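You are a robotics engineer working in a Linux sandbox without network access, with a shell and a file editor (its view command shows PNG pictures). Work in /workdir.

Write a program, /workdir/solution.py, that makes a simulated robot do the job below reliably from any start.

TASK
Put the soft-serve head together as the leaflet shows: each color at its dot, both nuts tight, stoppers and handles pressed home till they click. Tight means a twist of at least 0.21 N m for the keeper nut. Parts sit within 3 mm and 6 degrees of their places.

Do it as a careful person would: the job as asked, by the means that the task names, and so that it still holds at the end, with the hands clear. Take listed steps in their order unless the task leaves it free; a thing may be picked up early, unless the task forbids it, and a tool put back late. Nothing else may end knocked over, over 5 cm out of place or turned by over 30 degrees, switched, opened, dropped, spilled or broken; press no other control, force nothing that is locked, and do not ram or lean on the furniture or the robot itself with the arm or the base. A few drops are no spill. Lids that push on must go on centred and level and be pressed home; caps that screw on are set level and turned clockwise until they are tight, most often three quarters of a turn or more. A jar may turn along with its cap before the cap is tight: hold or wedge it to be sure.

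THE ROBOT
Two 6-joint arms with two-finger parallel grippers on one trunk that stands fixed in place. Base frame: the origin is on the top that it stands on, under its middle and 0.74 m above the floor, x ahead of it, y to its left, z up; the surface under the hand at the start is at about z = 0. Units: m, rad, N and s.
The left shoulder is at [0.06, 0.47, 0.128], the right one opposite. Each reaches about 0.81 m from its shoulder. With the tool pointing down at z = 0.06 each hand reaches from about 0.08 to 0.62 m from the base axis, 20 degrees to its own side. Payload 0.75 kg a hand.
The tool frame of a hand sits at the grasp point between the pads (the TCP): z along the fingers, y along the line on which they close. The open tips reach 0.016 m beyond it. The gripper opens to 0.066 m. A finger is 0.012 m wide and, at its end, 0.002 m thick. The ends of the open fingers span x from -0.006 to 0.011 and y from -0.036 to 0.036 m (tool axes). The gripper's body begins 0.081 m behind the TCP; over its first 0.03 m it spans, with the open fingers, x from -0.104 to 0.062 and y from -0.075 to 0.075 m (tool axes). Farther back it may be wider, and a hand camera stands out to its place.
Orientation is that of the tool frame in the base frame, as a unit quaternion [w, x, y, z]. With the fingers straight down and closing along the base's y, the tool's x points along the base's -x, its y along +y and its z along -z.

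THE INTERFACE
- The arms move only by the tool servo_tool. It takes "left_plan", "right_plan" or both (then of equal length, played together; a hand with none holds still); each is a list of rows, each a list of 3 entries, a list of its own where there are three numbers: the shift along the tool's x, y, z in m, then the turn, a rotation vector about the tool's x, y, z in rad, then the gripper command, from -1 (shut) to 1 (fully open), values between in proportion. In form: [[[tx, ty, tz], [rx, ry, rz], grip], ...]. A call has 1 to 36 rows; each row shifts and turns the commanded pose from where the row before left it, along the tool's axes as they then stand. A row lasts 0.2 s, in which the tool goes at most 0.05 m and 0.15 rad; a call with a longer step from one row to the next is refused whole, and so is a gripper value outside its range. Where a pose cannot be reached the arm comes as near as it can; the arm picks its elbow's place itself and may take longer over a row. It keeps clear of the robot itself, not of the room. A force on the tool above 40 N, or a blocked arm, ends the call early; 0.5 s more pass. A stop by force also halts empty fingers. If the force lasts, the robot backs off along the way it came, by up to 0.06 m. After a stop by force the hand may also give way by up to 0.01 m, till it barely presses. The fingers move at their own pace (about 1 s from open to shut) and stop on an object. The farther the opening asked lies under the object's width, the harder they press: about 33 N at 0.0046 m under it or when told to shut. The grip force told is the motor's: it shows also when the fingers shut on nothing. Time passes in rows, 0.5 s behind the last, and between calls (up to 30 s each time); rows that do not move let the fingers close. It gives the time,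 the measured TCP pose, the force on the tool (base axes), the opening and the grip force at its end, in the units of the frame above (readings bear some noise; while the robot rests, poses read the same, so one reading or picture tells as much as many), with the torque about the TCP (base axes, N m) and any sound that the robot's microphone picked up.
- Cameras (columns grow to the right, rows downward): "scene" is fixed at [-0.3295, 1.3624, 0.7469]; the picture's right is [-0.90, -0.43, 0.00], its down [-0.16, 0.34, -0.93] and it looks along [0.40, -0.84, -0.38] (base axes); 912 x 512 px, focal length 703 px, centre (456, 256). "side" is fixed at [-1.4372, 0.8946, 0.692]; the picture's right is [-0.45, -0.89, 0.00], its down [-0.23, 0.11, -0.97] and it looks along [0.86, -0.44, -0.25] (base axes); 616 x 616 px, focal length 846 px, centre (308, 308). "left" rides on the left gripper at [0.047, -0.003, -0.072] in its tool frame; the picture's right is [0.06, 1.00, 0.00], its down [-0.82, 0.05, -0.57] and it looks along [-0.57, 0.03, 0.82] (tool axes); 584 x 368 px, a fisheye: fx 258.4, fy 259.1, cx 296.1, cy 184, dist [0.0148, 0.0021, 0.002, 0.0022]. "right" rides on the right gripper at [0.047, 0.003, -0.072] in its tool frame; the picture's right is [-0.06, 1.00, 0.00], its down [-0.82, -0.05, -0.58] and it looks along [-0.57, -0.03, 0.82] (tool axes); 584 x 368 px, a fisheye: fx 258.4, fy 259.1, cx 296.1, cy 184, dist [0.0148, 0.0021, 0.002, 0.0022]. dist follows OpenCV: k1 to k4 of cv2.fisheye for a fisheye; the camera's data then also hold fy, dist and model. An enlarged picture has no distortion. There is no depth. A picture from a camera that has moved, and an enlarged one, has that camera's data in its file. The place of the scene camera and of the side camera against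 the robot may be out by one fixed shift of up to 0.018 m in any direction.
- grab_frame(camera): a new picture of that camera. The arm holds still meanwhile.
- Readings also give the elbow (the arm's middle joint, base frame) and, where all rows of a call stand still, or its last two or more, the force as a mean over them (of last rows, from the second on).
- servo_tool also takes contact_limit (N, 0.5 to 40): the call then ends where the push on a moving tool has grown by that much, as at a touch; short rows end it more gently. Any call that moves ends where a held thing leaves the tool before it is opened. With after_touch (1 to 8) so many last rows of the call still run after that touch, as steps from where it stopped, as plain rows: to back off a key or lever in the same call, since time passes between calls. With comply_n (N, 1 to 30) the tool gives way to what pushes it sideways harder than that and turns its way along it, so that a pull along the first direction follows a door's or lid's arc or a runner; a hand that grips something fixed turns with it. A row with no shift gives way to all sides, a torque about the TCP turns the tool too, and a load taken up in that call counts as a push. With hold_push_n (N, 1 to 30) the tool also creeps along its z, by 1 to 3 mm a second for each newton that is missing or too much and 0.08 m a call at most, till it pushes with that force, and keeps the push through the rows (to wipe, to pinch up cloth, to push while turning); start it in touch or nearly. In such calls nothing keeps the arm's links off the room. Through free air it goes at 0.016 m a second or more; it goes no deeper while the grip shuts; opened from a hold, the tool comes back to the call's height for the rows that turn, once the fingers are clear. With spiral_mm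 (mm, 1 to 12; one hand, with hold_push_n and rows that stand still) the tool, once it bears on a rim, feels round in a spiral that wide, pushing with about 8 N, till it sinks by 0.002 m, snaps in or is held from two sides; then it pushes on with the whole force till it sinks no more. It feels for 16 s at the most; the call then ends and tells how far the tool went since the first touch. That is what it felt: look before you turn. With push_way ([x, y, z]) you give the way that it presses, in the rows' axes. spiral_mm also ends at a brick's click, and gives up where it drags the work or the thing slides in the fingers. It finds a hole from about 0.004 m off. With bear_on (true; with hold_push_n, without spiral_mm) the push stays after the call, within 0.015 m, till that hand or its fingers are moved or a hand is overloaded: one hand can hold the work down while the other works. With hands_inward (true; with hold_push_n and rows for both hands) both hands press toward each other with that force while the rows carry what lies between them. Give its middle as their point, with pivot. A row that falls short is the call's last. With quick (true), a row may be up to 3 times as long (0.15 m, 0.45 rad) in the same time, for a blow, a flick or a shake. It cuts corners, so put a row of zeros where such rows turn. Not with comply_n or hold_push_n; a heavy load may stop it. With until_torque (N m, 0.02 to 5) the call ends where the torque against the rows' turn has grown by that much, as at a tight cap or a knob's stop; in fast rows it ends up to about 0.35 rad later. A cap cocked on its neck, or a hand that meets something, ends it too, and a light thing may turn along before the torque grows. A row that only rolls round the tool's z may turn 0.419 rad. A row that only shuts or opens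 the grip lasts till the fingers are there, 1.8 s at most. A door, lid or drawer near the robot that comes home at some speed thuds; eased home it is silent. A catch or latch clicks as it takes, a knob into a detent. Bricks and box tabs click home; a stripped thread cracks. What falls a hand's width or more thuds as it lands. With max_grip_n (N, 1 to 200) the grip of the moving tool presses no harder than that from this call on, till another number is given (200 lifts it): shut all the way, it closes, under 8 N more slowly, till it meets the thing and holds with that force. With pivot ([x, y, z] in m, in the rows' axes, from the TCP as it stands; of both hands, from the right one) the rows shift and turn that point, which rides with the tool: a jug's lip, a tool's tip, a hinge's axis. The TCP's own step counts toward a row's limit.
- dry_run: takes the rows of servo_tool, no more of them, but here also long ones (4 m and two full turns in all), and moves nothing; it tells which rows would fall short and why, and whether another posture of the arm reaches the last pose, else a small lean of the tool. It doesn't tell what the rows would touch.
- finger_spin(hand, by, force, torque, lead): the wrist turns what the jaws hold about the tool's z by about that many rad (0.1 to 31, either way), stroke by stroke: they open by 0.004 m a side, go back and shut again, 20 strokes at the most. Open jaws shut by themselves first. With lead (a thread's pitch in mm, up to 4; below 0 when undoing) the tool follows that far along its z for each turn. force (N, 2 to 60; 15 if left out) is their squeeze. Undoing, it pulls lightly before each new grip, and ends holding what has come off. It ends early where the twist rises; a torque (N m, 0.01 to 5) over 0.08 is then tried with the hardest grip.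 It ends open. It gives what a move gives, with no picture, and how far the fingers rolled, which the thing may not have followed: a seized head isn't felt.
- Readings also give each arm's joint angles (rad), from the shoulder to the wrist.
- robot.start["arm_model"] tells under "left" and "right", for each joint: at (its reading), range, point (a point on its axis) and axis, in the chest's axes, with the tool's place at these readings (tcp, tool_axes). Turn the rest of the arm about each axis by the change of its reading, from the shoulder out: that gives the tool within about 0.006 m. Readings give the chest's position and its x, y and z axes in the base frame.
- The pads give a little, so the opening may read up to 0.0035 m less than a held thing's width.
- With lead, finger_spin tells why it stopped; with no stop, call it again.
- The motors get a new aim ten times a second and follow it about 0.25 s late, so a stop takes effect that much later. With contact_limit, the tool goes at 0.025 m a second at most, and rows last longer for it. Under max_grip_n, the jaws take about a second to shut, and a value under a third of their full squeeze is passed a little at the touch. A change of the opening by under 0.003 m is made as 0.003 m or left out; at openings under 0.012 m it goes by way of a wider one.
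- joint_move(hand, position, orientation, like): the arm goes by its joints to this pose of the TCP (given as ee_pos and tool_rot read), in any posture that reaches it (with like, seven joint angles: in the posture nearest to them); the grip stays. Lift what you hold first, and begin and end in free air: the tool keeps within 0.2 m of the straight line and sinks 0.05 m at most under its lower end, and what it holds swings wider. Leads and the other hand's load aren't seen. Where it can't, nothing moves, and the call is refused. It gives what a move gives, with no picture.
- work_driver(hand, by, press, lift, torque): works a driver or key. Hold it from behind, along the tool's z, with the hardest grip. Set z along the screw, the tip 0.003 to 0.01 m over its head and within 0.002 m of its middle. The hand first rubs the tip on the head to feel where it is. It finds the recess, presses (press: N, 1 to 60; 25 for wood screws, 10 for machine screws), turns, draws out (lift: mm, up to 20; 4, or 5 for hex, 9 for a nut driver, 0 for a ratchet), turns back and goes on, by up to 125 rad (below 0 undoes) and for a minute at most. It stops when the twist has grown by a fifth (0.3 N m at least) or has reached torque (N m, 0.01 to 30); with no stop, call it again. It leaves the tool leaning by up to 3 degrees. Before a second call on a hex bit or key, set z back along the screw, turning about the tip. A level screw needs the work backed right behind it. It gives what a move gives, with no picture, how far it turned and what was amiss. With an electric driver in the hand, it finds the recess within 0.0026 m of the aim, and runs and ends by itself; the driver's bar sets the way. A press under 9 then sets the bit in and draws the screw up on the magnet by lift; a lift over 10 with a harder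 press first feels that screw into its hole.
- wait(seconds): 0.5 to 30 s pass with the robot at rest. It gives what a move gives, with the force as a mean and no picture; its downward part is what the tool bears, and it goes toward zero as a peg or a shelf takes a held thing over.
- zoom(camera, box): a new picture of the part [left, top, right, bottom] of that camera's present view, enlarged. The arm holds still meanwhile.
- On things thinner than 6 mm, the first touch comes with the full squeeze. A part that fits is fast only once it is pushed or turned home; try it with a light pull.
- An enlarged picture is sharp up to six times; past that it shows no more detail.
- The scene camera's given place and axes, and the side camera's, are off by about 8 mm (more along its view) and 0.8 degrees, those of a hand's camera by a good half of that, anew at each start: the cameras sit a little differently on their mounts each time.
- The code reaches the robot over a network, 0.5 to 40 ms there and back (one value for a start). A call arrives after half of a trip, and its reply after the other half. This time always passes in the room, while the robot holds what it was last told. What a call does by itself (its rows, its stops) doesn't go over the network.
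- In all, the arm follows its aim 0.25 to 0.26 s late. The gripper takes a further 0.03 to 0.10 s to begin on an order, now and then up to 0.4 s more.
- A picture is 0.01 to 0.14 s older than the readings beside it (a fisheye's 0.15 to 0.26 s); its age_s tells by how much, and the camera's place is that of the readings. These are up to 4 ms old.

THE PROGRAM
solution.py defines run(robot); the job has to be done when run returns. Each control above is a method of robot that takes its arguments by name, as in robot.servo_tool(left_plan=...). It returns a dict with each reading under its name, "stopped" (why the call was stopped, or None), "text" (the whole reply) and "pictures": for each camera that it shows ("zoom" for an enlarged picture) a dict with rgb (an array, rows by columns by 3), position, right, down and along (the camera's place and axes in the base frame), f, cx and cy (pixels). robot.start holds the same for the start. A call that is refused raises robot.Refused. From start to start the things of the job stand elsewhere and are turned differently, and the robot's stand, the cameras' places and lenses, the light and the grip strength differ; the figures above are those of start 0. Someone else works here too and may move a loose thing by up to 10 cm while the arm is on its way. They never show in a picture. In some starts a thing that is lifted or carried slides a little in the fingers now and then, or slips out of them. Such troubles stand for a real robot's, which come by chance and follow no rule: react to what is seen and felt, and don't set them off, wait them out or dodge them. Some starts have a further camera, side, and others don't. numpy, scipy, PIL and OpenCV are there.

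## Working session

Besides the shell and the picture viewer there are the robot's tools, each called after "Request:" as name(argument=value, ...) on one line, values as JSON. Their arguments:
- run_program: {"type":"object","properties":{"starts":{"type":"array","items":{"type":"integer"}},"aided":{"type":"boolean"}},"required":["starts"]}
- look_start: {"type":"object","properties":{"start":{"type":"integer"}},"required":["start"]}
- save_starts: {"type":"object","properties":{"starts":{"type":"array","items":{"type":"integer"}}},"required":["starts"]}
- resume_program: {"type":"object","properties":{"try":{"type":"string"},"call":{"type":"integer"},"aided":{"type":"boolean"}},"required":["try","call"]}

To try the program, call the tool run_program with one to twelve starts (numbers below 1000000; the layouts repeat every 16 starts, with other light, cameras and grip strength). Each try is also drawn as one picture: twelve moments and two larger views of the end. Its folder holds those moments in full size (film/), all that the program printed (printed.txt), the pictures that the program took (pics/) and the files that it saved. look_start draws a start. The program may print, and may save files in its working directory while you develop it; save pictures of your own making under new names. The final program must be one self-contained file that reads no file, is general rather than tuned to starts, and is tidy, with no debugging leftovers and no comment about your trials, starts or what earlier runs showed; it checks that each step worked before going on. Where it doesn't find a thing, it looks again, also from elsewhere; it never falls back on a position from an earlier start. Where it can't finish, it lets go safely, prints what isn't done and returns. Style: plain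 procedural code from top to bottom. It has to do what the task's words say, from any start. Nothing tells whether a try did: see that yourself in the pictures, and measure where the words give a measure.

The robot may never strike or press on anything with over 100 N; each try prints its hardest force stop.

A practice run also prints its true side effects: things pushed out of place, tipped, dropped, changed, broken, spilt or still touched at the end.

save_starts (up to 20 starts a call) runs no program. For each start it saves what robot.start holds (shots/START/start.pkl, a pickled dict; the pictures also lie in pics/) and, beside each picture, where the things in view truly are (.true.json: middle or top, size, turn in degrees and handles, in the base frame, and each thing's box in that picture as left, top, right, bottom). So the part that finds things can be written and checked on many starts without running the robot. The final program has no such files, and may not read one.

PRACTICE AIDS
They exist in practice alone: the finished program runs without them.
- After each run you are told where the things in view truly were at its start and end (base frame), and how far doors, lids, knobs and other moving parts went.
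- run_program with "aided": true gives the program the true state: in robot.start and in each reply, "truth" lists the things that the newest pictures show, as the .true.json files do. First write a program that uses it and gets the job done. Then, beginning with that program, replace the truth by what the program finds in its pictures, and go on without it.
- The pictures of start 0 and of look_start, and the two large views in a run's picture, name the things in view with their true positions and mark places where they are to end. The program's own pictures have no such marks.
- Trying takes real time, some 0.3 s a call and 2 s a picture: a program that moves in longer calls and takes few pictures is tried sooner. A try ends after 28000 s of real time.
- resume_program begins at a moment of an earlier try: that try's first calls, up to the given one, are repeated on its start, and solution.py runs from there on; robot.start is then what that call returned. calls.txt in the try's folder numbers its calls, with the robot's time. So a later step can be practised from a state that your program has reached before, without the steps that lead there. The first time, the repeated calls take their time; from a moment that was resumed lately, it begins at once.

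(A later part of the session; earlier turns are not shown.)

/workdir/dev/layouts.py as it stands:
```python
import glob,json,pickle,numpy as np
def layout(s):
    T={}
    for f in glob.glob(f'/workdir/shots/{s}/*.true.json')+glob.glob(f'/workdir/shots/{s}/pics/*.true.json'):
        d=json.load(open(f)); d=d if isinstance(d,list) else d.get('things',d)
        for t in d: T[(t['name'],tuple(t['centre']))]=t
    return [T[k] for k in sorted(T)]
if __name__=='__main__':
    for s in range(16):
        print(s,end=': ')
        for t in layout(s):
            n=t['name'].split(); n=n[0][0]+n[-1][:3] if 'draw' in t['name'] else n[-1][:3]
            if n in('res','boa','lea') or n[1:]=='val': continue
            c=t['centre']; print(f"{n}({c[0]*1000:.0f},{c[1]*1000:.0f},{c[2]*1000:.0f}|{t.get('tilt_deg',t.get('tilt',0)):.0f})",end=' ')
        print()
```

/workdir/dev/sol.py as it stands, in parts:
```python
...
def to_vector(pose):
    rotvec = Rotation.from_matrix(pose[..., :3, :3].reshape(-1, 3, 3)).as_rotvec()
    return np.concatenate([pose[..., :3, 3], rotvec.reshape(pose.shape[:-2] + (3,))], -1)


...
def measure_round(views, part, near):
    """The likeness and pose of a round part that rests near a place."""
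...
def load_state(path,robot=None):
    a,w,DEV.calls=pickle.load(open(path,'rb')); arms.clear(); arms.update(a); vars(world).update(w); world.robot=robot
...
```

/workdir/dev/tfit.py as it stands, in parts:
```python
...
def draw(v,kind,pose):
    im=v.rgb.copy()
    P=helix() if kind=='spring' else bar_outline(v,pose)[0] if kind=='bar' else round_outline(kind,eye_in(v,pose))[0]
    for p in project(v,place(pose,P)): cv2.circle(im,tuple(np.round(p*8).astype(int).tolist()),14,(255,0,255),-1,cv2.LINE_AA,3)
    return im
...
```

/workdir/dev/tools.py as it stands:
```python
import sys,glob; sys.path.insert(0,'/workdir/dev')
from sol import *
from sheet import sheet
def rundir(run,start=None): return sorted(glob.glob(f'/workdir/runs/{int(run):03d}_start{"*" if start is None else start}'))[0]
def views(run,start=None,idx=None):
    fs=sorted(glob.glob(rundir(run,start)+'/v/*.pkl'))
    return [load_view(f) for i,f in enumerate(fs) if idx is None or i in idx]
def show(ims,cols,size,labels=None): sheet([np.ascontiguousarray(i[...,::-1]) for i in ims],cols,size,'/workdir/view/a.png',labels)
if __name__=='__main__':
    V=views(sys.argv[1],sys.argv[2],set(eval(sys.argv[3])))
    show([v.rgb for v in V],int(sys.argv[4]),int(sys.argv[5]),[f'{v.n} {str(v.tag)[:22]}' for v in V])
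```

View /workdir/view/a.png

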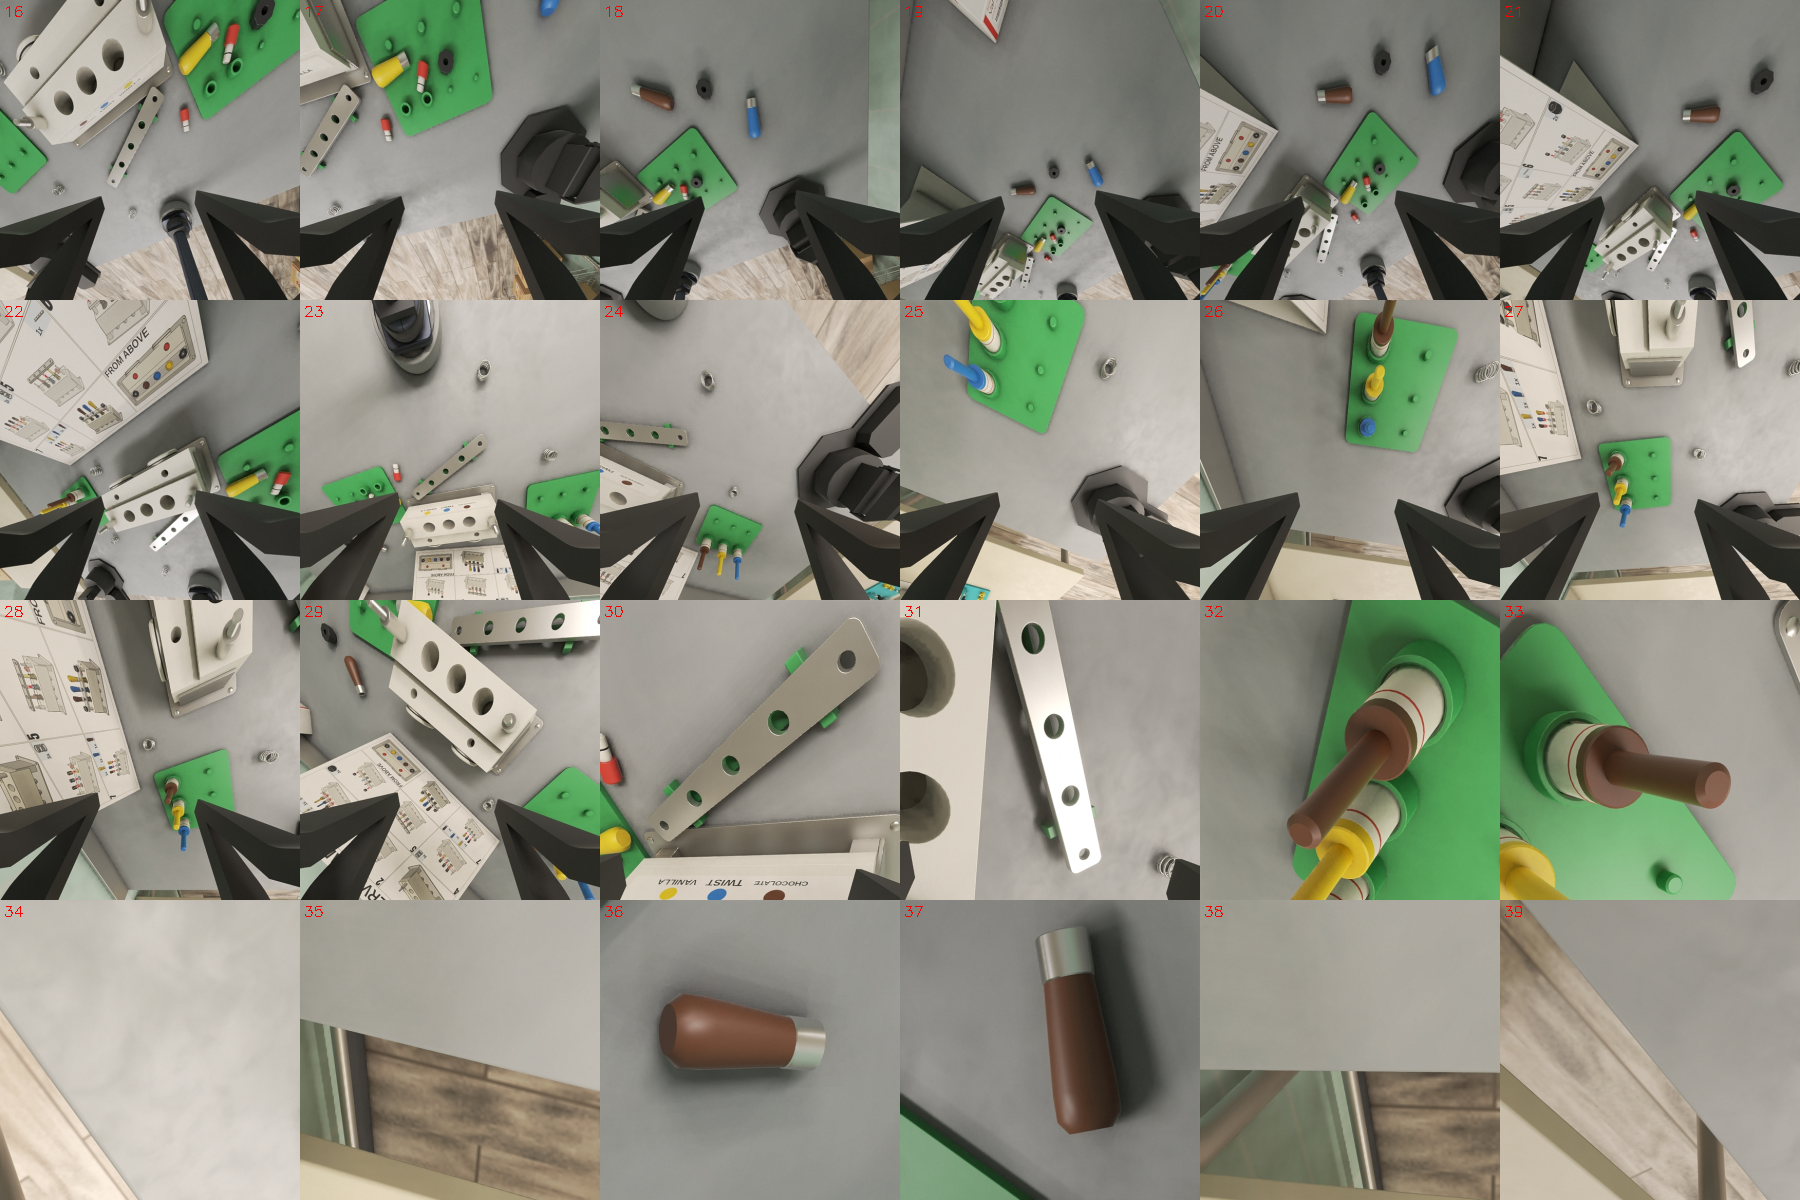

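Request:
run_program(starts=[0,2,3,4,5,6,8,10,13,15], aided=true)

```text
start 0: the program ran to its end; ended at 276 s after 145 calls; force stops 0; side effects: none; picture: runs/011_start0/film.png
truly, at the start (base frame, m): chocolate draw valve middle [0.435, 0.255, 0.072], turned -87.0 degrees; return spring middle [0.074, 0.112, 0.015], turned 5.0 degrees; twist draw valve middle [0.43, 0.367, 0.072], turned -87.0 degrees; return spring middle [0.466, 0.158, 0.015], turned -120.0 degrees; vanilla draw valve middle [0.433, 0.311, 0.072], turned -87.0 degrees; return spring middle [0.24, 0.253, 0.015], turned -50.0 degrees; keeper bar middle [0.23, 0.008, 0.018], turned -63.0 degrees; chocolate draw handle middle [0.447, -0.299, 0.012], turned -32.0 degrees; twist draw handle middle [0.331, -0.457, 0.012], turned -95.0 degrees; vanilla draw handle middle [0.292, -0.173, 0.02], turned 0.0 degrees; prime stopper middle [0.212, -0.12, 0.009], turned -102.0 degrees; keeper nut middle [0.278, -0.269, 0.018], turned 151.0 degrees; prime stopper middle [0.271, -0.222, 0.017], turned 59.0 degrees; keeper nut middle [0.413, -0.392, 0.01], turned 25.0 degrees; bar rest middle [0.23, 0.008, 0.007], turned -63.0 degrees; handle board middle [0.284, -0.246, 0.015], turned -84.0 degrees
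truly, at the end (base frame, m): chocolate draw valve middle [0.435, 0.255, 0.072], turned -87.0 degrees; return spring middle [0.074, 0.112, 0.015], turned 5.0 degrees; twist draw valve middle [0.43, 0.367, 0.072], turned -87.0 degrees; return spring middle [0.466, 0.158, 0.015], turned -120.0 degrees; vanilla draw valve middle [0.433, 0.311, 0.072], turned -87.0 degrees; return spring middle [0.24, 0.253, 0.015], turned -50.0 degrees; keeper bar middle [0.23, 0.008, 0.018], turned -63.0 degrees; chocolate draw handle middle [0.447, -0.299, 0.012], turned -32.0 degrees; twist draw handle middle [0.331, -0.457, 0.012], turned -95.0 degrees; vanilla draw handle middle [0.292, -0.173, 0.02], turned 0.0 degrees; prime stopper middle [0.212, -0.12, 0.009], turned -102.0 degrees; keeper nut middle [0.278, -0.269, 0.018], turned 151.0 degrees; prime stopper middle [0.271, -0.222, 0.017], turned 59.0 degrees; keeper nut middle [0.413, -0.392, 0.01], turned 25.0 degrees; valve board middle [0.391, 0.309, 0.014], turned -87.0 degrees; handle board middle [0.284, -0.246, 0.015], turned -84.0 degrees
[] 78 67 276.4 367 56

start 2: the program ran to its end; ended at 259 s after 130 calls; force stops 0; side effects: none; picture: runs/011_start2/film.png
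truly, at the start (base frame, m): chocolate draw valve middle [0.359, 0.222, 0.072], turned -102.0 degrees; return spring middle [0.215, 0.447, 0.015], turned 1.0 degrees; twist draw valve middle [0.382, 0.332, 0.072], turned -102.0 degrees; return spring middle [0.153, 0.201, 0.015], turned -156.0 degrees; vanilla draw valve middle [0.371, 0.277, 0.072], turned -102.0 degrees; return spring middle [0.165, 0.247, 0.015], turned 3.0 degrees; keeper bar middle [0.175, 0.029, 0.018], turned -70.0 degrees; chocolate draw handle middle [0.332, -0.225, 0.042], turned -90.0 degrees; twist draw handle middle [0.239, -0.404, 0.012], turned -94.0 degrees; vanilla draw handle middle [0.291, -0.192, 0.02], turned -133.0 degrees; prime stopper middle [0.085, -0.091, 0.009], turned 43.0 degrees; keeper nut middle [0.115, -0.229, 0.01], turned -141.0 degrees; prime stopper middle [0.152, -0.132, 0.009], turned -118.0 degrees; keeper nut middle [0.342, -0.378, 0.01], turned 28.0 degrees; valve board middle [0.329, 0.286, 0.014], turned -102.0 degrees; soft-serve head leaflet middle [0.516, -0.075, 0.133], turned -98.0 degrees
truly, at the end (base frame, m): chocolate draw valve middle [0.359, 0.222, 0.072], turned -102.0 degrees; return spring middle [0.215, 0.447, 0.015], turned 1.0 degrees; twist draw valve middle [0.382, 0.332, 0.072], turned -102.0 degrees; return spring middle [0.153, 0.201, 0.015], turned -156.0 degrees; vanilla draw valve middle [0.371, 0.277, 0.072], turned -102.0 degrees; return spring middle [0.165, 0.247, 0.015], turned 3.0 degrees; keeper bar middle [0.175, 0.029, 0.018], turned -70.0 degrees; chocolate draw handle middle [0.332, -0.225, 0.042], turned -90.0 degrees; twist draw handle middle [0.239, -0.404, 0.012], turned -94.0 degrees; vanilla draw handle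 middle [0.291, -0.192, 0.02], turned -133.0 degrees; prime stopper middle [0.085, -0.091, 0.009], turned 43.0 degrees; keeper nut middle [0.115, -0.229, 0.01], turned -141.0 degrees; prime stopper middle [0.152, -0.132, 0.009], turned -118.0 degrees; keeper nut middle [0.342, -0.378, 0.01], turned 28.0 degrees; valve board middle [0.329, 0.286, 0.014], turned -102.0 degrees
[] 69 61 258.6 343 50

start 3: the program ran to its end; ended at 231 s after 126 calls; force stops 0; side effects: none; picture: runs/011_start3/film.png
truly, at the start (base frame, m): chocolate draw valve middle [0.4, 0.223, 0.072], turned -92.0 degrees; return spring middle [0.289, 0.412, 0.015], turned -28.0 degrees; twist draw valve middle [0.404, 0.335, 0.072], turned -92.0 degrees; return spring middle [0.249, 0.07, 0.015], turned -135.0 degrees; vanilla draw valve middle [0.402, 0.279, 0.072], turned -92.0 degrees; return spring middle [0.282, -0.072, 0.017], turned 104.0 degrees; keeper bar middle [0.184, 0.04, 0.018], turned -89.0 degrees; chocolate draw handle middle [0.376, -0.31, 0.02], turned -175.0 degrees; twist draw handle middle [0.427, -0.402, 0.019], turned 27.0 degrees; vanilla draw handle middle [0.362, -0.176, 0.012], turned -115.0 degrees; prime stopper middle [0.22, -0.137, 0.009], turned 34.0 degrees; keeper nut middle [0.128, -0.212, 0.01], turned -167.0 degrees; prime stopper middle [0.21, -0.203, 0.009], turned 48.0 degrees; keeper nut middle [0.258, -0.302, 0.01], turned -3.0 degrees; bar rest middle [0.184, 0.04, 0.007], turned -89.0 degrees; valve board middle [0.36, 0.281, 0.014], turned -92.0 degrees
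truly, at the end (base frame, m): chocolate draw valve middle [0.4, 0.223, 0.072], turned -92.0 degrees; return spring middle [0.289, 0.412, 0.015], turned -28.0 degrees; twist draw valve middle [0.404, 0.335, 0.072], turned -92.0 degrees; return spring middle [0.249, 0.07, 0.015], turned -135.0 degrees; vanilla draw valve middle [0.402, 0.279, 0.072], turned -92.0 degrees; return spring middle [0.282, -0.072, 0.017], turned 104.0 degrees; keeper bar middle [0.184, 0.04, 0.018], turned -89.0 degrees; chocolate draw handle middle [0.376, -0.31, 0.02], turned -175.0 degrees; twist draw handle middle [0.427, -0.402, 0.019], turned 27.0 degrees; vanilla draw handle middle [0.362, -0.176, 0.012], turned -115.0 degrees; prime stopper middle [0.22, -0.137, 0.009], turned 34.0 degrees; keeper nut middle [0.128, -0.212, 0.01], turned -167.0 degrees; prime stopper middle [0.21, -0.203, 0.009], turned 48.0 degrees; keeper nut middle [0.258, -0.302, 0.01], turned -3.0 degrees; handle board middle [0.388, -0.299, 0.015], turned -99.0 degrees; valve board middle [0.36, 0.281, 0.014], turned -92.0 degrees
[] 67 59 231.3 320 48

start 4: the program ran to its end; ended at 229 s after 125 calls; force stops 0; side effects: none; picture: runs/011_start4/film.png
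truly, at the start (base frame, m): chocolate draw valve middle [0.301, 0.205, 0.072], turned -89.0 degrees; return spring middle [0.305, 0.427, 0.015], turned 142.0 degrees; twist draw valve middle [0.3, 0.317, 0.072], turned -89.0 degrees; return spring middle [0.421, 0.175, 0.015], turned -95.0 degrees; vanilla draw valve middle [0.3, 0.261, 0.072], turned -89.0 degrees; return spring middle [0.462, -0.037, 0.015], turned -4.0 degrees; keeper bar middle [0.211, 0.041, 0.018], turned -94.0 degrees; chocolate draw handle middle [0.468, -0.123, 0.012], turned 79.0 degrees; twist draw handle middle [0.294, -0.31, 0.02], turned -26.0 degrees; vanilla draw handle middle [0.274, -0.229, 0.02], turned -81.0 degrees; prime stopper middle [0.24, -0.113, 0.009], turned 56.0 degrees; keeper nut middle [0.227, -0.331, 0.018], turned -91.0 degrees; prime stopper middle [0.191, -0.238, 0.017], turned -58.0 degrees; keeper nut middle [0.226, -0.383, 0.018], turned -91.0 degrees; valve board middle [0.258, 0.26, 0.014], turned -89.0 degrees; bar rest middle [0.211, 0.041, 0.007], turned -94.0 degrees
truly, at the end (base frame, m): chocolate draw valve middle [0.301, 0.205, 0.072], turned -89.0 degrees; return spring middle [0.305, 0.427, 0.015], turned 142.0 degrees; twist draw valve middle [0.3, 0.317, 0.072], turned -89.0 degrees; return spring middle [0.421, 0.175, 0.015], turned -95.0 degrees; vanilla draw valve middle [0.3, 0.261, 0.072], turned -89.0 degrees; return spring middle [0.462, -0.037, 0.015], turned -4.0 degrees; keeper bar middle [0.211, 0.041, 0.018], turned -94.0 degrees; chocolate draw handle middle [0.468, -0.123, 0.012], turned 79.0 degrees; twist draw handle middle [0.294, -0.31, 0.02], turned -26.0 degrees; vanilla draw handle middle [0.274, -0.229, 0.02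], turned -81.0 degrees; prime stopper middle [0.24, -0.113, 0.009], turned 56.0 degrees; keeper nut middle [0.227, -0.331, 0.018], turned -91.0 degrees; prime stopper middle [0.191, -0.238, 0.017], turned -58.0 degrees; keeper nut middle [0.226, -0.383, 0.018], turned -91.0 degrees; handle board middle [0.269, -0.312, 0.015], turned -91.0 degrees; valve board middle [0.258, 0.26, 0.014], turned -89.0 degrees
[] 66 59 229.4 328 48

start 5: the program ran to its end; ended at 229 s after 125 calls; force stops 0; side effects: none; picture: runs/011_start5/film.png
truly, at the start (base frame, m): chocolate draw valve middle [0.403, 0.314, 0.072], turned -77.0 degrees; return spring middle [0.331, 0.557, 0.015], turned -12.0 degrees; twist draw valve middle [0.378, 0.424, 0.072], turned -77.0 degrees; return spring middle [0.11, 0.296, 0.015], turned -37.0 degrees; vanilla draw valve middle [0.391, 0.369, 0.072], turned -77.0 degrees; return spring middle [0.272, 0.138, 0.015], turned -124.0 degrees; keeper bar middle [0.182, 0.069, 0.018], turned -93.0 degrees; chocolate draw handle middle [0.398, -0.231, 0.02], turned -100.0 degrees; twist draw handle middle [0.387, -0.327, 0.016], turned -159.0 degrees; vanilla draw handle middle [0.402, -0.138, 0.02], turned -80.0 degrees; prime stopper middle [0.367, -0.059, 0.009], turned 90.0 degrees; keeper nut middle [0.35, -0.274, 0.018], turned 142.0 degrees; prime stopper middle [0.304, -0.227, 0.017], turned -166.0 degrees; keeper nut middle [0.087, -0.264, 0.01], turned -20.0 degrees; valve board middle [0.35, 0.36, 0.014], turned -77.0 degrees; bar rest middle [0.182, 0.069, 0.007], turned -93.0 degrees
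truly, at the end (base frame, m): chocolate draw valve middle [0.403, 0.314, 0.072], turned -77.0 degrees; return spring middle [0.331, 0.557, 0.015], turned -12.0 degrees; twist draw valve middle [0.378, 0.424, 0.072], turned -77.0 degrees; return spring middle [0.11, 0.296, 0.015], turned -37.0 degrees; vanilla draw valve middle [0.391, 0.369, 0.072], turned -77.0 degrees; return spring middle [0.272, 0.138, 0.015], turned -124.0 degrees; keeper bar middle [0.182, 0.069, 0.018], turned -93.0 degrees; chocolate draw handle middle [0.398, -0.231, 0.02], turned -100.0 degrees; twist draw handle middle [0.387, -0.327, 0.016], turned -159.0 degrees; vanilla draw handle middle [0.402, -0.138, 0.02], turned -80.0 degrees; prime stopper middle [0.367, -0.059, 0.009], turned 90.0 degrees; keeper nut middle [0.35, -0.274, 0.018], turned 142.0 degrees; prime stopper middle [0.304, -0.227, 0.017], turned -166.0 degrees; keeper nut middle [0.087, -0.264, 0.01], turned -20.0 degrees; valve board middle [0.35, 0.36, 0.014], turned -77.0 degrees
[] 66 59 228.8 312 48

start 6: the program ran to its end; ended at 281 s after 142 calls; force stops 0; side effects: none; picture: runs/011_start6/film.png
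truly, at the start (base frame, m): chocolate draw valve middle [0.353, 0.301, 0.072], turned -90.0 degrees; return spring middle [0.405, 0.203, 0.015], turned 152.0 degrees; twist draw valve middle [0.352, 0.413, 0.072], turned -90.0 degrees; return spring middle [0.247, 0.244, 0.011], turned -175.0 degrees; vanilla draw valve middle [0.352, 0.357, 0.072], turned -90.0 degrees; return spring middle [0.234, -0.029, 0.017], turned -83.0 degrees; keeper bar middle [0.145, -0.005, 0.018], turned -118.0 degrees; chocolate draw handle middle [0.363, -0.185, 0.042], turned -90.0 degrees; twist draw handle middle [0.362, -0.245, 0.042], turned -90.0 degrees; vanilla draw handle middle [0.363, -0.125, 0.042], turned -90.0 degrees; prime stopper middle [0.184, -0.22, 0.009], turned 155.0 degrees; keeper nut middle [0.053, -0.171, 0.01], turned -100.0 degrees; prime stopper middle [0.119, -0.178, 0.009], turned 148.0 degrees; keeper nut middle [0.407, -0.355, 0.01], turned 158.0 degrees; bar rest middle [0.145, -0.005, 0.007], turned -118.0 degrees; handle board middle [0.321, -0.185, 0.015], turned -90.0 degrees
truly, at the end (base frame, m): chocolate draw valve middle [0.353, 0.301, 0.072], turned -90.0 degrees; return spring middle [0.405, 0.203, 0.015], turned 152.0 degrees; twist draw valve middle [0.352, 0.413, 0.072], turned -90.0 degrees; return spring middle [0.247, 0.244, 0.011], turned -175.0 degrees; vanilla draw valve middle [0.352, 0.357, 0.072], turned -90.0 degrees; return spring middle [0.234, -0.029, 0.017], turned -83.0 degrees; keeper bar middle [0.145, -0.005, 0.018], turned -118.0 degrees; chocolate draw handle middle [0.363, -0.185, 0.042], turned -90.0 degrees; twist draw handle middle [0.362, -0.245, 0.042], turned -90.0 degrees; vanilla draw handle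 middle [0.363, -0.125, 0.042], turned -90.0 degrees; prime stopper middle [0.184, -0.22, 0.009], turned 155.0 degrees; keeper nut middle [0.053, -0.171, 0.01], turned -100.0 degrees; prime stopper middle [0.119, -0.178, 0.009], turned 148.0 degrees; keeper nut middle [0.407, -0.355, 0.01], turned 158.0 degrees; valve board middle [0.31, 0.357, 0.014], turned -90.0 degrees
[] 77 65 280.5 364 56

start 8: the program ran to its end; ended at 394 s after 200 calls; force stops 0; side effects: none; picture: runs/011_start8/film.png
truly, at the start (base frame, m): chocolate draw valve middle [0.295, 0.193, 0.072], turned -120.0 degrees; return spring middle [0.342, 0.11, 0.015], turned -25.0 degrees; twist draw valve middle [0.351, 0.29, 0.072], turned -120.0 degrees; return spring middle [0.214, 0.031, 0.011], turned -97.0 degrees; vanilla draw valve middle [0.323, 0.241, 0.072], turned -120.0 degrees; return spring middle [0.067, -0.102, 0.015], turned 166.0 degrees; keeper bar middle [0.17, -0.07, 0.018], turned -86.0 degrees; chocolate draw handle middle [0.35, -0.37, 0.02], turned -4.0 degrees; twist draw handle middle [0.382, -0.432, 0.02], turned 126.0 degrees; vanilla draw handle middle [0.299, -0.197, 0.014], turned -40.0 degrees; prime stopper middle [0.09, -0.165, 0.009], turned -80.0 degrees; keeper nut middle [0.13, -0.277, 0.014], turned 91.0 degrees; prime stopper middle [0.177, -0.237, 0.009], turned 144.0 degrees; keeper nut middle [0.03, -0.257, 0.01], turned 96.0 degrees; handle board middle [0.334, -0.347, 0.015], turned -79.0 degrees; bar rest middle [0.17, -0.07, 0.007], turned -86.0 degrees
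truly, at the end (base frame, m): chocolate draw valve middle [0.295, 0.193, 0.072], turned -120.0 degrees; return spring middle [0.342, 0.11, 0.015], turned -25.0 degrees; twist draw valve middle [0.351, 0.29, 0.072], turned -120.0 degrees; return spring middle [0.214, 0.031, 0.011], turned -97.0 degrees; vanilla draw valve middle [0.323, 0.241, 0.072], turned -120.0 degrees; return spring middle [0.067, -0.102, 0.015], turned 166.0 degrees; keeper bar middle [0.17, -0.07, 0.018], turned -86.0 degrees; chocolate draw handle middle [0.35, -0.37, 0.02], turned -4.0 degrees; twist draw handle middle [0.382, -0.432, 0.02], turned 126.0 degrees; vanilla draw handle middle [0.299, -0.197, 0.014], turned -40.0 degrees; prime stopper middle [0.09, -0.165, 0.009], turned -80.0 degrees; keeper nut middle [0.13, -0.277, 0.014], turned 91.0 degrees; prime stopper middle [0.177, -0.237, 0.009], turned 144.0 degrees; keeper nut middle [0.03, -0.257, 0.01], turned 96.0 degrees; handle board middle [0.334, -0.347, 0.015], turned -79.0 degrees; valve board middle [0.286, 0.262, 0.014], turned -120.0 degrees
[('valve', 'brown'), ('nut', 'black')] 109 91 394.4 471 81

start 10: the program ran to its end; ended at 248 s after 135 calls; force stops 0; side effects: none; picture: runs/011_start10/film.png
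truly, at the start (base frame, m): chocolate draw valve middle [0.271, 0.187, 0.072], turned -96.0 degrees; return spring middle [0.233, 0.22, 0.023], turned -11.0 degrees; twist draw valve middle [0.283, 0.299, 0.072], turned -96.0 degrees; return spring middle [0.211, -0.061, 0.011], turned 80.0 degrees; vanilla draw valve middle [0.277, 0.243, 0.072], turned -96.0 degrees; return spring middle [0.39, 0.137, 0.015], turned 153.0 degrees; keeper bar middle [0.138, -0.047, 0.018], turned -96.0 degrees; chocolate draw handle middle [0.383, -0.33, 0.015], turned 151.0 degrees; twist draw handle middle [0.319, -0.425, 0.02], turned 23.0 degrees; vanilla draw handle middle [0.281, -0.25, 0.018], turned 170.0 degrees; prime stopper middle [0.167, -0.287, 0.009], turned -102.0 degrees; keeper nut middle [0.266, -0.371, 0.018], turned -106.0 degrees; prime stopper middle [0.232, -0.318, 0.017], turned 17.0 degrees; keeper nut middle [0.281, -0.496, 0.013], turned -64.0 degrees; handle board middle [0.282, -0.368, 0.015], turned -61.0 degrees; valve board middle [0.235, 0.247, 0.014], turned -96.0 degrees
truly, at the end (base frame, m): chocolate draw valve middle [0.271, 0.187, 0.072], turned -96.0 degrees; return spring middle [0.233, 0.22, 0.023], turned -11.0 degrees; twist draw valve middle [0.283, 0.299, 0.072], turned -96.0 degrees; return spring middle [0.211, -0.061, 0.011], turned 80.0 degrees; vanilla draw valve middle [0.277, 0.243, 0.072], turned -96.0 degrees; return spring middle [0.39, 0.137, 0.015], turned 153.0 degrees; keeper bar middle [0.138, -0.047, 0.018], turned -96.0 degrees; chocolate draw handle middle [0.383, -0.33, 0.015], turned 151.0 degrees; twist draw handle middle [0.319, -0.425, 0.02], turned 23.0 degrees; vanilla draw handle middle [0.281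, -0.25, 0.018], turned 170.0 degrees; prime stopper middle [0.167, -0.287, 0.009], turned -102.0 degrees; keeper nut middle [0.266, -0.371, 0.018], turned -106.0 degrees; prime stopper middle [0.232, -0.318, 0.017], turned 17.0 degrees; keeper nut middle [0.281, -0.496, 0.013], turned -64.0 degrees; handle board middle [0.282, -0.368, 0.015], turned -61.0 degrees; valve board middle [0.235, 0.247, 0.014], turned -96.0 degrees
[] 72 63 248.2 329 52

start 13: the program ran to its end; ended at 244 s after 129 calls; force stops 0; side effects: none; picture: runs/011_start13/film.png
truly, at the start (base frame, m): chocolate draw valve middle [0.393, 0.299, 0.072], turned -84.0 degrees; return spring middle [0.328, 0.454, 0.011], turned -172.0 degrees; twist draw valve middle [0.382, 0.41, 0.072], turned -84.0 degrees; return spring middle [0.27, 0.174, 0.011], turned -100.0 degrees; vanilla draw valve middle [0.388, 0.355, 0.072], turned -84.0 degrees; return spring middle [0.176, 0.224, 0.015], turned -68.0 degrees; keeper bar middle [0.189, 0.063, 0.018], turned -73.0 degrees; chocolate draw handle middle [0.44, -0.22, 0.019], turned -117.0 degrees; twist draw handle middle [0.443, -0.363, 0.012], turned 156.0 degrees; vanilla draw handle middle [0.414, -0.119, 0.017], turned 150.0 degrees; prime stopper middle [0.284, -0.135, 0.017], turned 63.0 degrees; keeper nut middle [0.22, -0.127, 0.01], turned 71.0 degrees; prime stopper middle [0.312, -0.199, 0.029], turned -93.0 degrees; keeper nut middle [0.381, -0.262, 0.018], turned 9.0 degrees; bar rest middle [0.189, 0.063, 0.007], turned -73.0 degrees; handle board middle [0.352, -0.229, 0.015], turned -93.0 degrees
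truly, at the end (base frame, m): chocolate draw valve middle [0.393, 0.299, 0.072], turned -84.0 degrees; return spring middle [0.328, 0.454, 0.011], turned -172.0 degrees; twist draw valve middle [0.382, 0.41, 0.072], turned -84.0 degrees; return spring middle [0.27, 0.174, 0.011], turned -100.0 degrees; vanilla draw valve middle [0.388, 0.355, 0.072], turned -84.0 degrees; return spring middle [0.176, 0.224, 0.015], turned -68.0 degrees; keeper bar middle [0.189, 0.063, 0.018], turned -73.0 degrees; chocolate draw handle middle [0.44, -0.22, 0.019], turned -117.0 degrees; twist draw handle middle [0.443, -0.363, 0.012], turned 156.0 degrees; vanilla draw handle middle [0.414, -0.119, 0.017], turned 150.0 degrees; prime stopper middle [0.284, -0.135, 0.017], turned 63.0 degrees; keeper nut middle [0.22, -0.127, 0.01], turned 71.0 degrees; prime stopper middle [0.312, -0.199, 0.029], turned -93.0 degrees; keeper nut middle [0.381, -0.262, 0.018], turned 9.0 degrees; valve board middle [0.346, 0.35, 0.014], turned -84.0 degrees
[] 68 61 243.7 333 50

start 15: the program ran to its end; ended at 304 s after 149 calls; force stops 0; side effects: none; picture: runs/011_start15/film.png
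truly, at the start (base frame, m): chocolate draw valve middle [0.346, 0.191, 0.072], turned -84.0 degrees; return spring middle [0.175, 0.112, 0.015], turned 141.0 degrees; twist draw valve middle [0.335, 0.303, 0.072], turned -84.0 degrees; return spring middle [0.182, 0.28, 0.011], turned -74.0 degrees; vanilla draw valve middle [0.341, 0.247, 0.072], turned -84.0 degrees; return spring middle [0.19, 0.406, 0.015], turned 57.0 degrees; keeper bar middle [0.233, 0.005, 0.018], turned -92.0 degrees; chocolate draw handle middle [0.563, -0.228, 0.012], turned -9.0 degrees; twist draw handle middle [0.406, -0.301, 0.042], turned -76.0 degrees; vanilla draw handle middle [0.487, -0.213, 0.012], turned -172.0 degrees; prime stopper middle [0.346, -0.174, 0.017], turned 77.0 degrees; keeper nut middle [0.4, -0.395, 0.01], turned 16.0 degrees; prime stopper middle [0.304, -0.236, 0.029], turned -76.0 degrees; keeper nut middle [0.362, -0.458, 0.01], turned -29.0 degrees; bar rest middle [0.233, 0.005, 0.007], turned -92.0 degrees; valve board middle [0.299, 0.243, 0.014], turned -84.0 degrees
truly, at the end (base frame, m): chocolate draw valve middle [0.346, 0.191, 0.072], turned -84.0 degrees; return spring middle [0.175, 0.112, 0.015], turned 141.0 degrees; twist draw valve middle [0.335, 0.303, 0.072], turned -84.0 degrees; return spring middle [0.182, 0.28, 0.011], turned -74.0 degrees; vanilla draw valve middle [0.341, 0.247, 0.072], turned -84.0 degrees; return spring middle [0.19, 0.406, 0.015], turned 57.0 degrees; keeper bar middle [0.233, 0.005, 0.018], turned -92.0 degrees; chocolate draw handle middle [0.563, -0.228, 0.012], turned -9.0 degrees; twist draw handle middle [0.406, -0.301, 0.042], turned -76.0 degrees; vanilla draw handle middle [0.487, -0.213,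 0.012], turned -172.0 degrees; prime stopper middle [0.346, -0.174, 0.017], turned 77.0 degrees; keeper nut middle [0.4, -0.395, 0.01], turned 16.0 degrees; prime stopper middle [0.304, -0.236, 0.029], turned -76.0 degrees; keeper nut middle [0.362, -0.458, 0.01], turned -29.0 degrees; valve board middle [0.299, 0.243, 0.014], turned -84.0 degrees; handle board middle [0.351, -0.253, 0.015], turned -76.0 degrees
[] 80 69 304.2 377 59
```

```bash
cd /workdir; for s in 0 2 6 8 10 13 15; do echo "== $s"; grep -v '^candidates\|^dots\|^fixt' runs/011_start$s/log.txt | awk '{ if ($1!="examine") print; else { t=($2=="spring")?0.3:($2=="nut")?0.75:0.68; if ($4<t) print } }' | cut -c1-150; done
```

```text
== 0
examine valve blue 0.38 [ 0.432   0.3653 -0.0062  0.0332 -0.0641 -0.    ] False
examine valve blue 0.20 [ 0.3293 -0.4062 -0.0197  0.8967  0.6114 -1.6667] False
examine valve blue 0.26 [ 0.407  -0.4836  0.0216 -2.2435  0.5053  1.6499] False
examine spring coil 0.20 [ 0.6442 -0.5344  0.0187 -0.5231  0.1057  1.4011] False
== 2
examine nut black 0.26 [ 0.6571 -0.5718  0.017   0.6324  0.1358 -2.6303] False
== 6
examine valve brown 0.18 [ 0.3585 -0.179   0.0077  0.0654  0.0544 -0.    ] False
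examine valve blue 0.21 [ 0.3601 -0.2394  0.0084  0.0644  0.0296 -0.    ] False
examine nut black 0.26 [ 0.6526 -0.5714  0.014  -0.0124 -0.0307  0.4849] False
== 8
examine valve brown 0.37 [ 0.2955  0.1921 -0.0056  0.026   0.0173  0.    ] False
examine valve brown 0.20 [ 0.4258 -0.3591  0.0313  2.3841  0.043  -1.9972] False
examine valve brown 0.17 [ 0.1657  0.6759  0.0096 -0.0103  1.5423  0.0117] False
examine valve brown 0.15 [ 0.2308  0.5996  0.0136 -1.1992  1.1833  1.2312] False
examine valve brown 0.14 [ 0.4362  0.6695  0.0202 -1.9826  0.2305  2.187 ] False
examine valve brown 0.10 [ 0.6093  0.6385 -0.001   1.9171  0.0991 -2.4061] False
examine valve blue 0.40 [ 0.3559  0.2925 -0.0044  0.0011 -0.0318 -0.    ] False
examine valve blue 0.25 [ 0.4082 -0.4912 -0.011  -0.787   0.8001  1.804 ] False
examine valve blue 0.23 [ 0.3425 -0.367   0.0172  0.7812  1.5501 -0.6964] False
examine nut black 0.63 [ 0.1424 -0.2754  0.0133  2.0433 -0.3567 -1.9868] False
examine nut black 0.40 [ 0.27   -0.2842  0.0081 -0.1066  0.4702  0.5642] False
examine nut black 0.44 [ 0.2929 -0.3223  0.0027  0.3221  0.0835 -2.5949] False
examine nut black 0.27 [ 0.045  -0.0258 -0.0213  0.      0.      0.    ] False
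examine nut black 0.35 [ 0.313  -0.1627  0.0132  1.7052  0.4276 -1.0747] False
examine nut black 0.29 [ 0.1374 -0.5361  0.0065 -0.0043  0.0037  0.2583] False
examine spring coil 0.07 [ 0.1331 -0.2786  0.0019 -0.369   0.2466  1.0828] False
examine spring coil 0.10 [ 0.535   0.6802 -0.0047  0.3524  0.3964 -2.7248] False
examine spring coil 0.16 [ 0.5897 -0.5748  0.021  -1.9916  0.5971 -1.7472] False
examine spring coil 0.29 [ 0.3408  0.1136 -0.0001  0.0047 -0.0062 -0.1022] False
== 10
examine spring coil 0.06 [ 0.3957  0.69    0.0141  0.367   2.002  -2.039 ] False
examine spring coil 0.10 [ 0.5191  0.6681  0.0128  0.2936 -0.1627 -2.8013] False
== 13
examine stopper red 0.29 [ 0.6298 -0.4758  0.021  -0.9124  1.3798  0.9208] False
examine stopper red 0.60 [ 0.3096 -0.1986  0.0085  0.0039 -0.0054 -0.    ] False
== 15
examine valve blue 0.38 [ 0.3349  0.3103 -0.0025 -0.001  -0.0058  0.    ] False
examine valve blue 0.21 [ 0.4097 -0.2994  0.0065  0.0094 -0.017  -0.    ] False
examine valve blue 0.21 [ 0.4079 -0.2957  0.0071  0.0732  0.017   0.    ] False
examine stopper red 0.25 [ 0.6271 -0.5205  0.0102 -0.5074  1.5121  0.5075] False
examine stopper red 0.61 [ 0.3068 -0.2352  0.0093 -0.0091 -0.0075 -0.    ] False
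examine spring coil 0.18 [ 0.6369 -0.5221  0.0181  1.5547  0.7024  1.6751] False
```

```bash
cd /workdir; cat > dev/t1.py <<'E'
from tfit import *
ims=[];lab=[]
for s,idx,kind,col,near in ((0,(34,35),'valve','blue',(.433,.366,.068)),(8,(32,33),'valve','brown',(.298,.195,.068)),(15,(34,35),'valve','blue',(.335,.306,.068))):
    load_state(rundir(11,s)+'/state.pkl'); V=views(11,s,set(idx))
    part=SimpleNamespace(kind=kind,colour=col)
    for k in range(3):
        sc,pose=measure_round(V,part,np.array(near)); print(s,round(sc,2),to_vector(pose))
    for v in V: ims.append(draw(v,kind,pose)); lab.append(str(s))
show(ims,6,300,lab)
E
cd dev; python3 t1.py
```

```text
0 0.8 [ 0.4327  0.3663  0.0078  0.0012  0.0007 -0.    ]
0 0.8 [ 0.4327  0.3663  0.0079  0.0012  0.0008 -0.    ]
0 0.8 [ 0.4326  0.3663  0.0078  0.0012  0.0008 -0.    ]
8 0.78 [ 0.2923  0.1962  0.0068 -0.0022  0.0047  0.    ]
8 0.78 [ 0.2923  0.1962  0.0068 -0.0022  0.0047  0.    ]
8 0.78 [ 0.2923  0.1962  0.0068 -0.0022  0.0047  0.    ]
15 0.82 [ 0.337   0.3035  0.0084  0.0024 -0.004  -0.    ]
15 0.82 [ 0.337   0.3035  0.0084  0.0024 -0.004  -0.    ]
15 0.82 [ 0.337   0.3034  0.0084  0.0024 -0.004  -0.    ]
```

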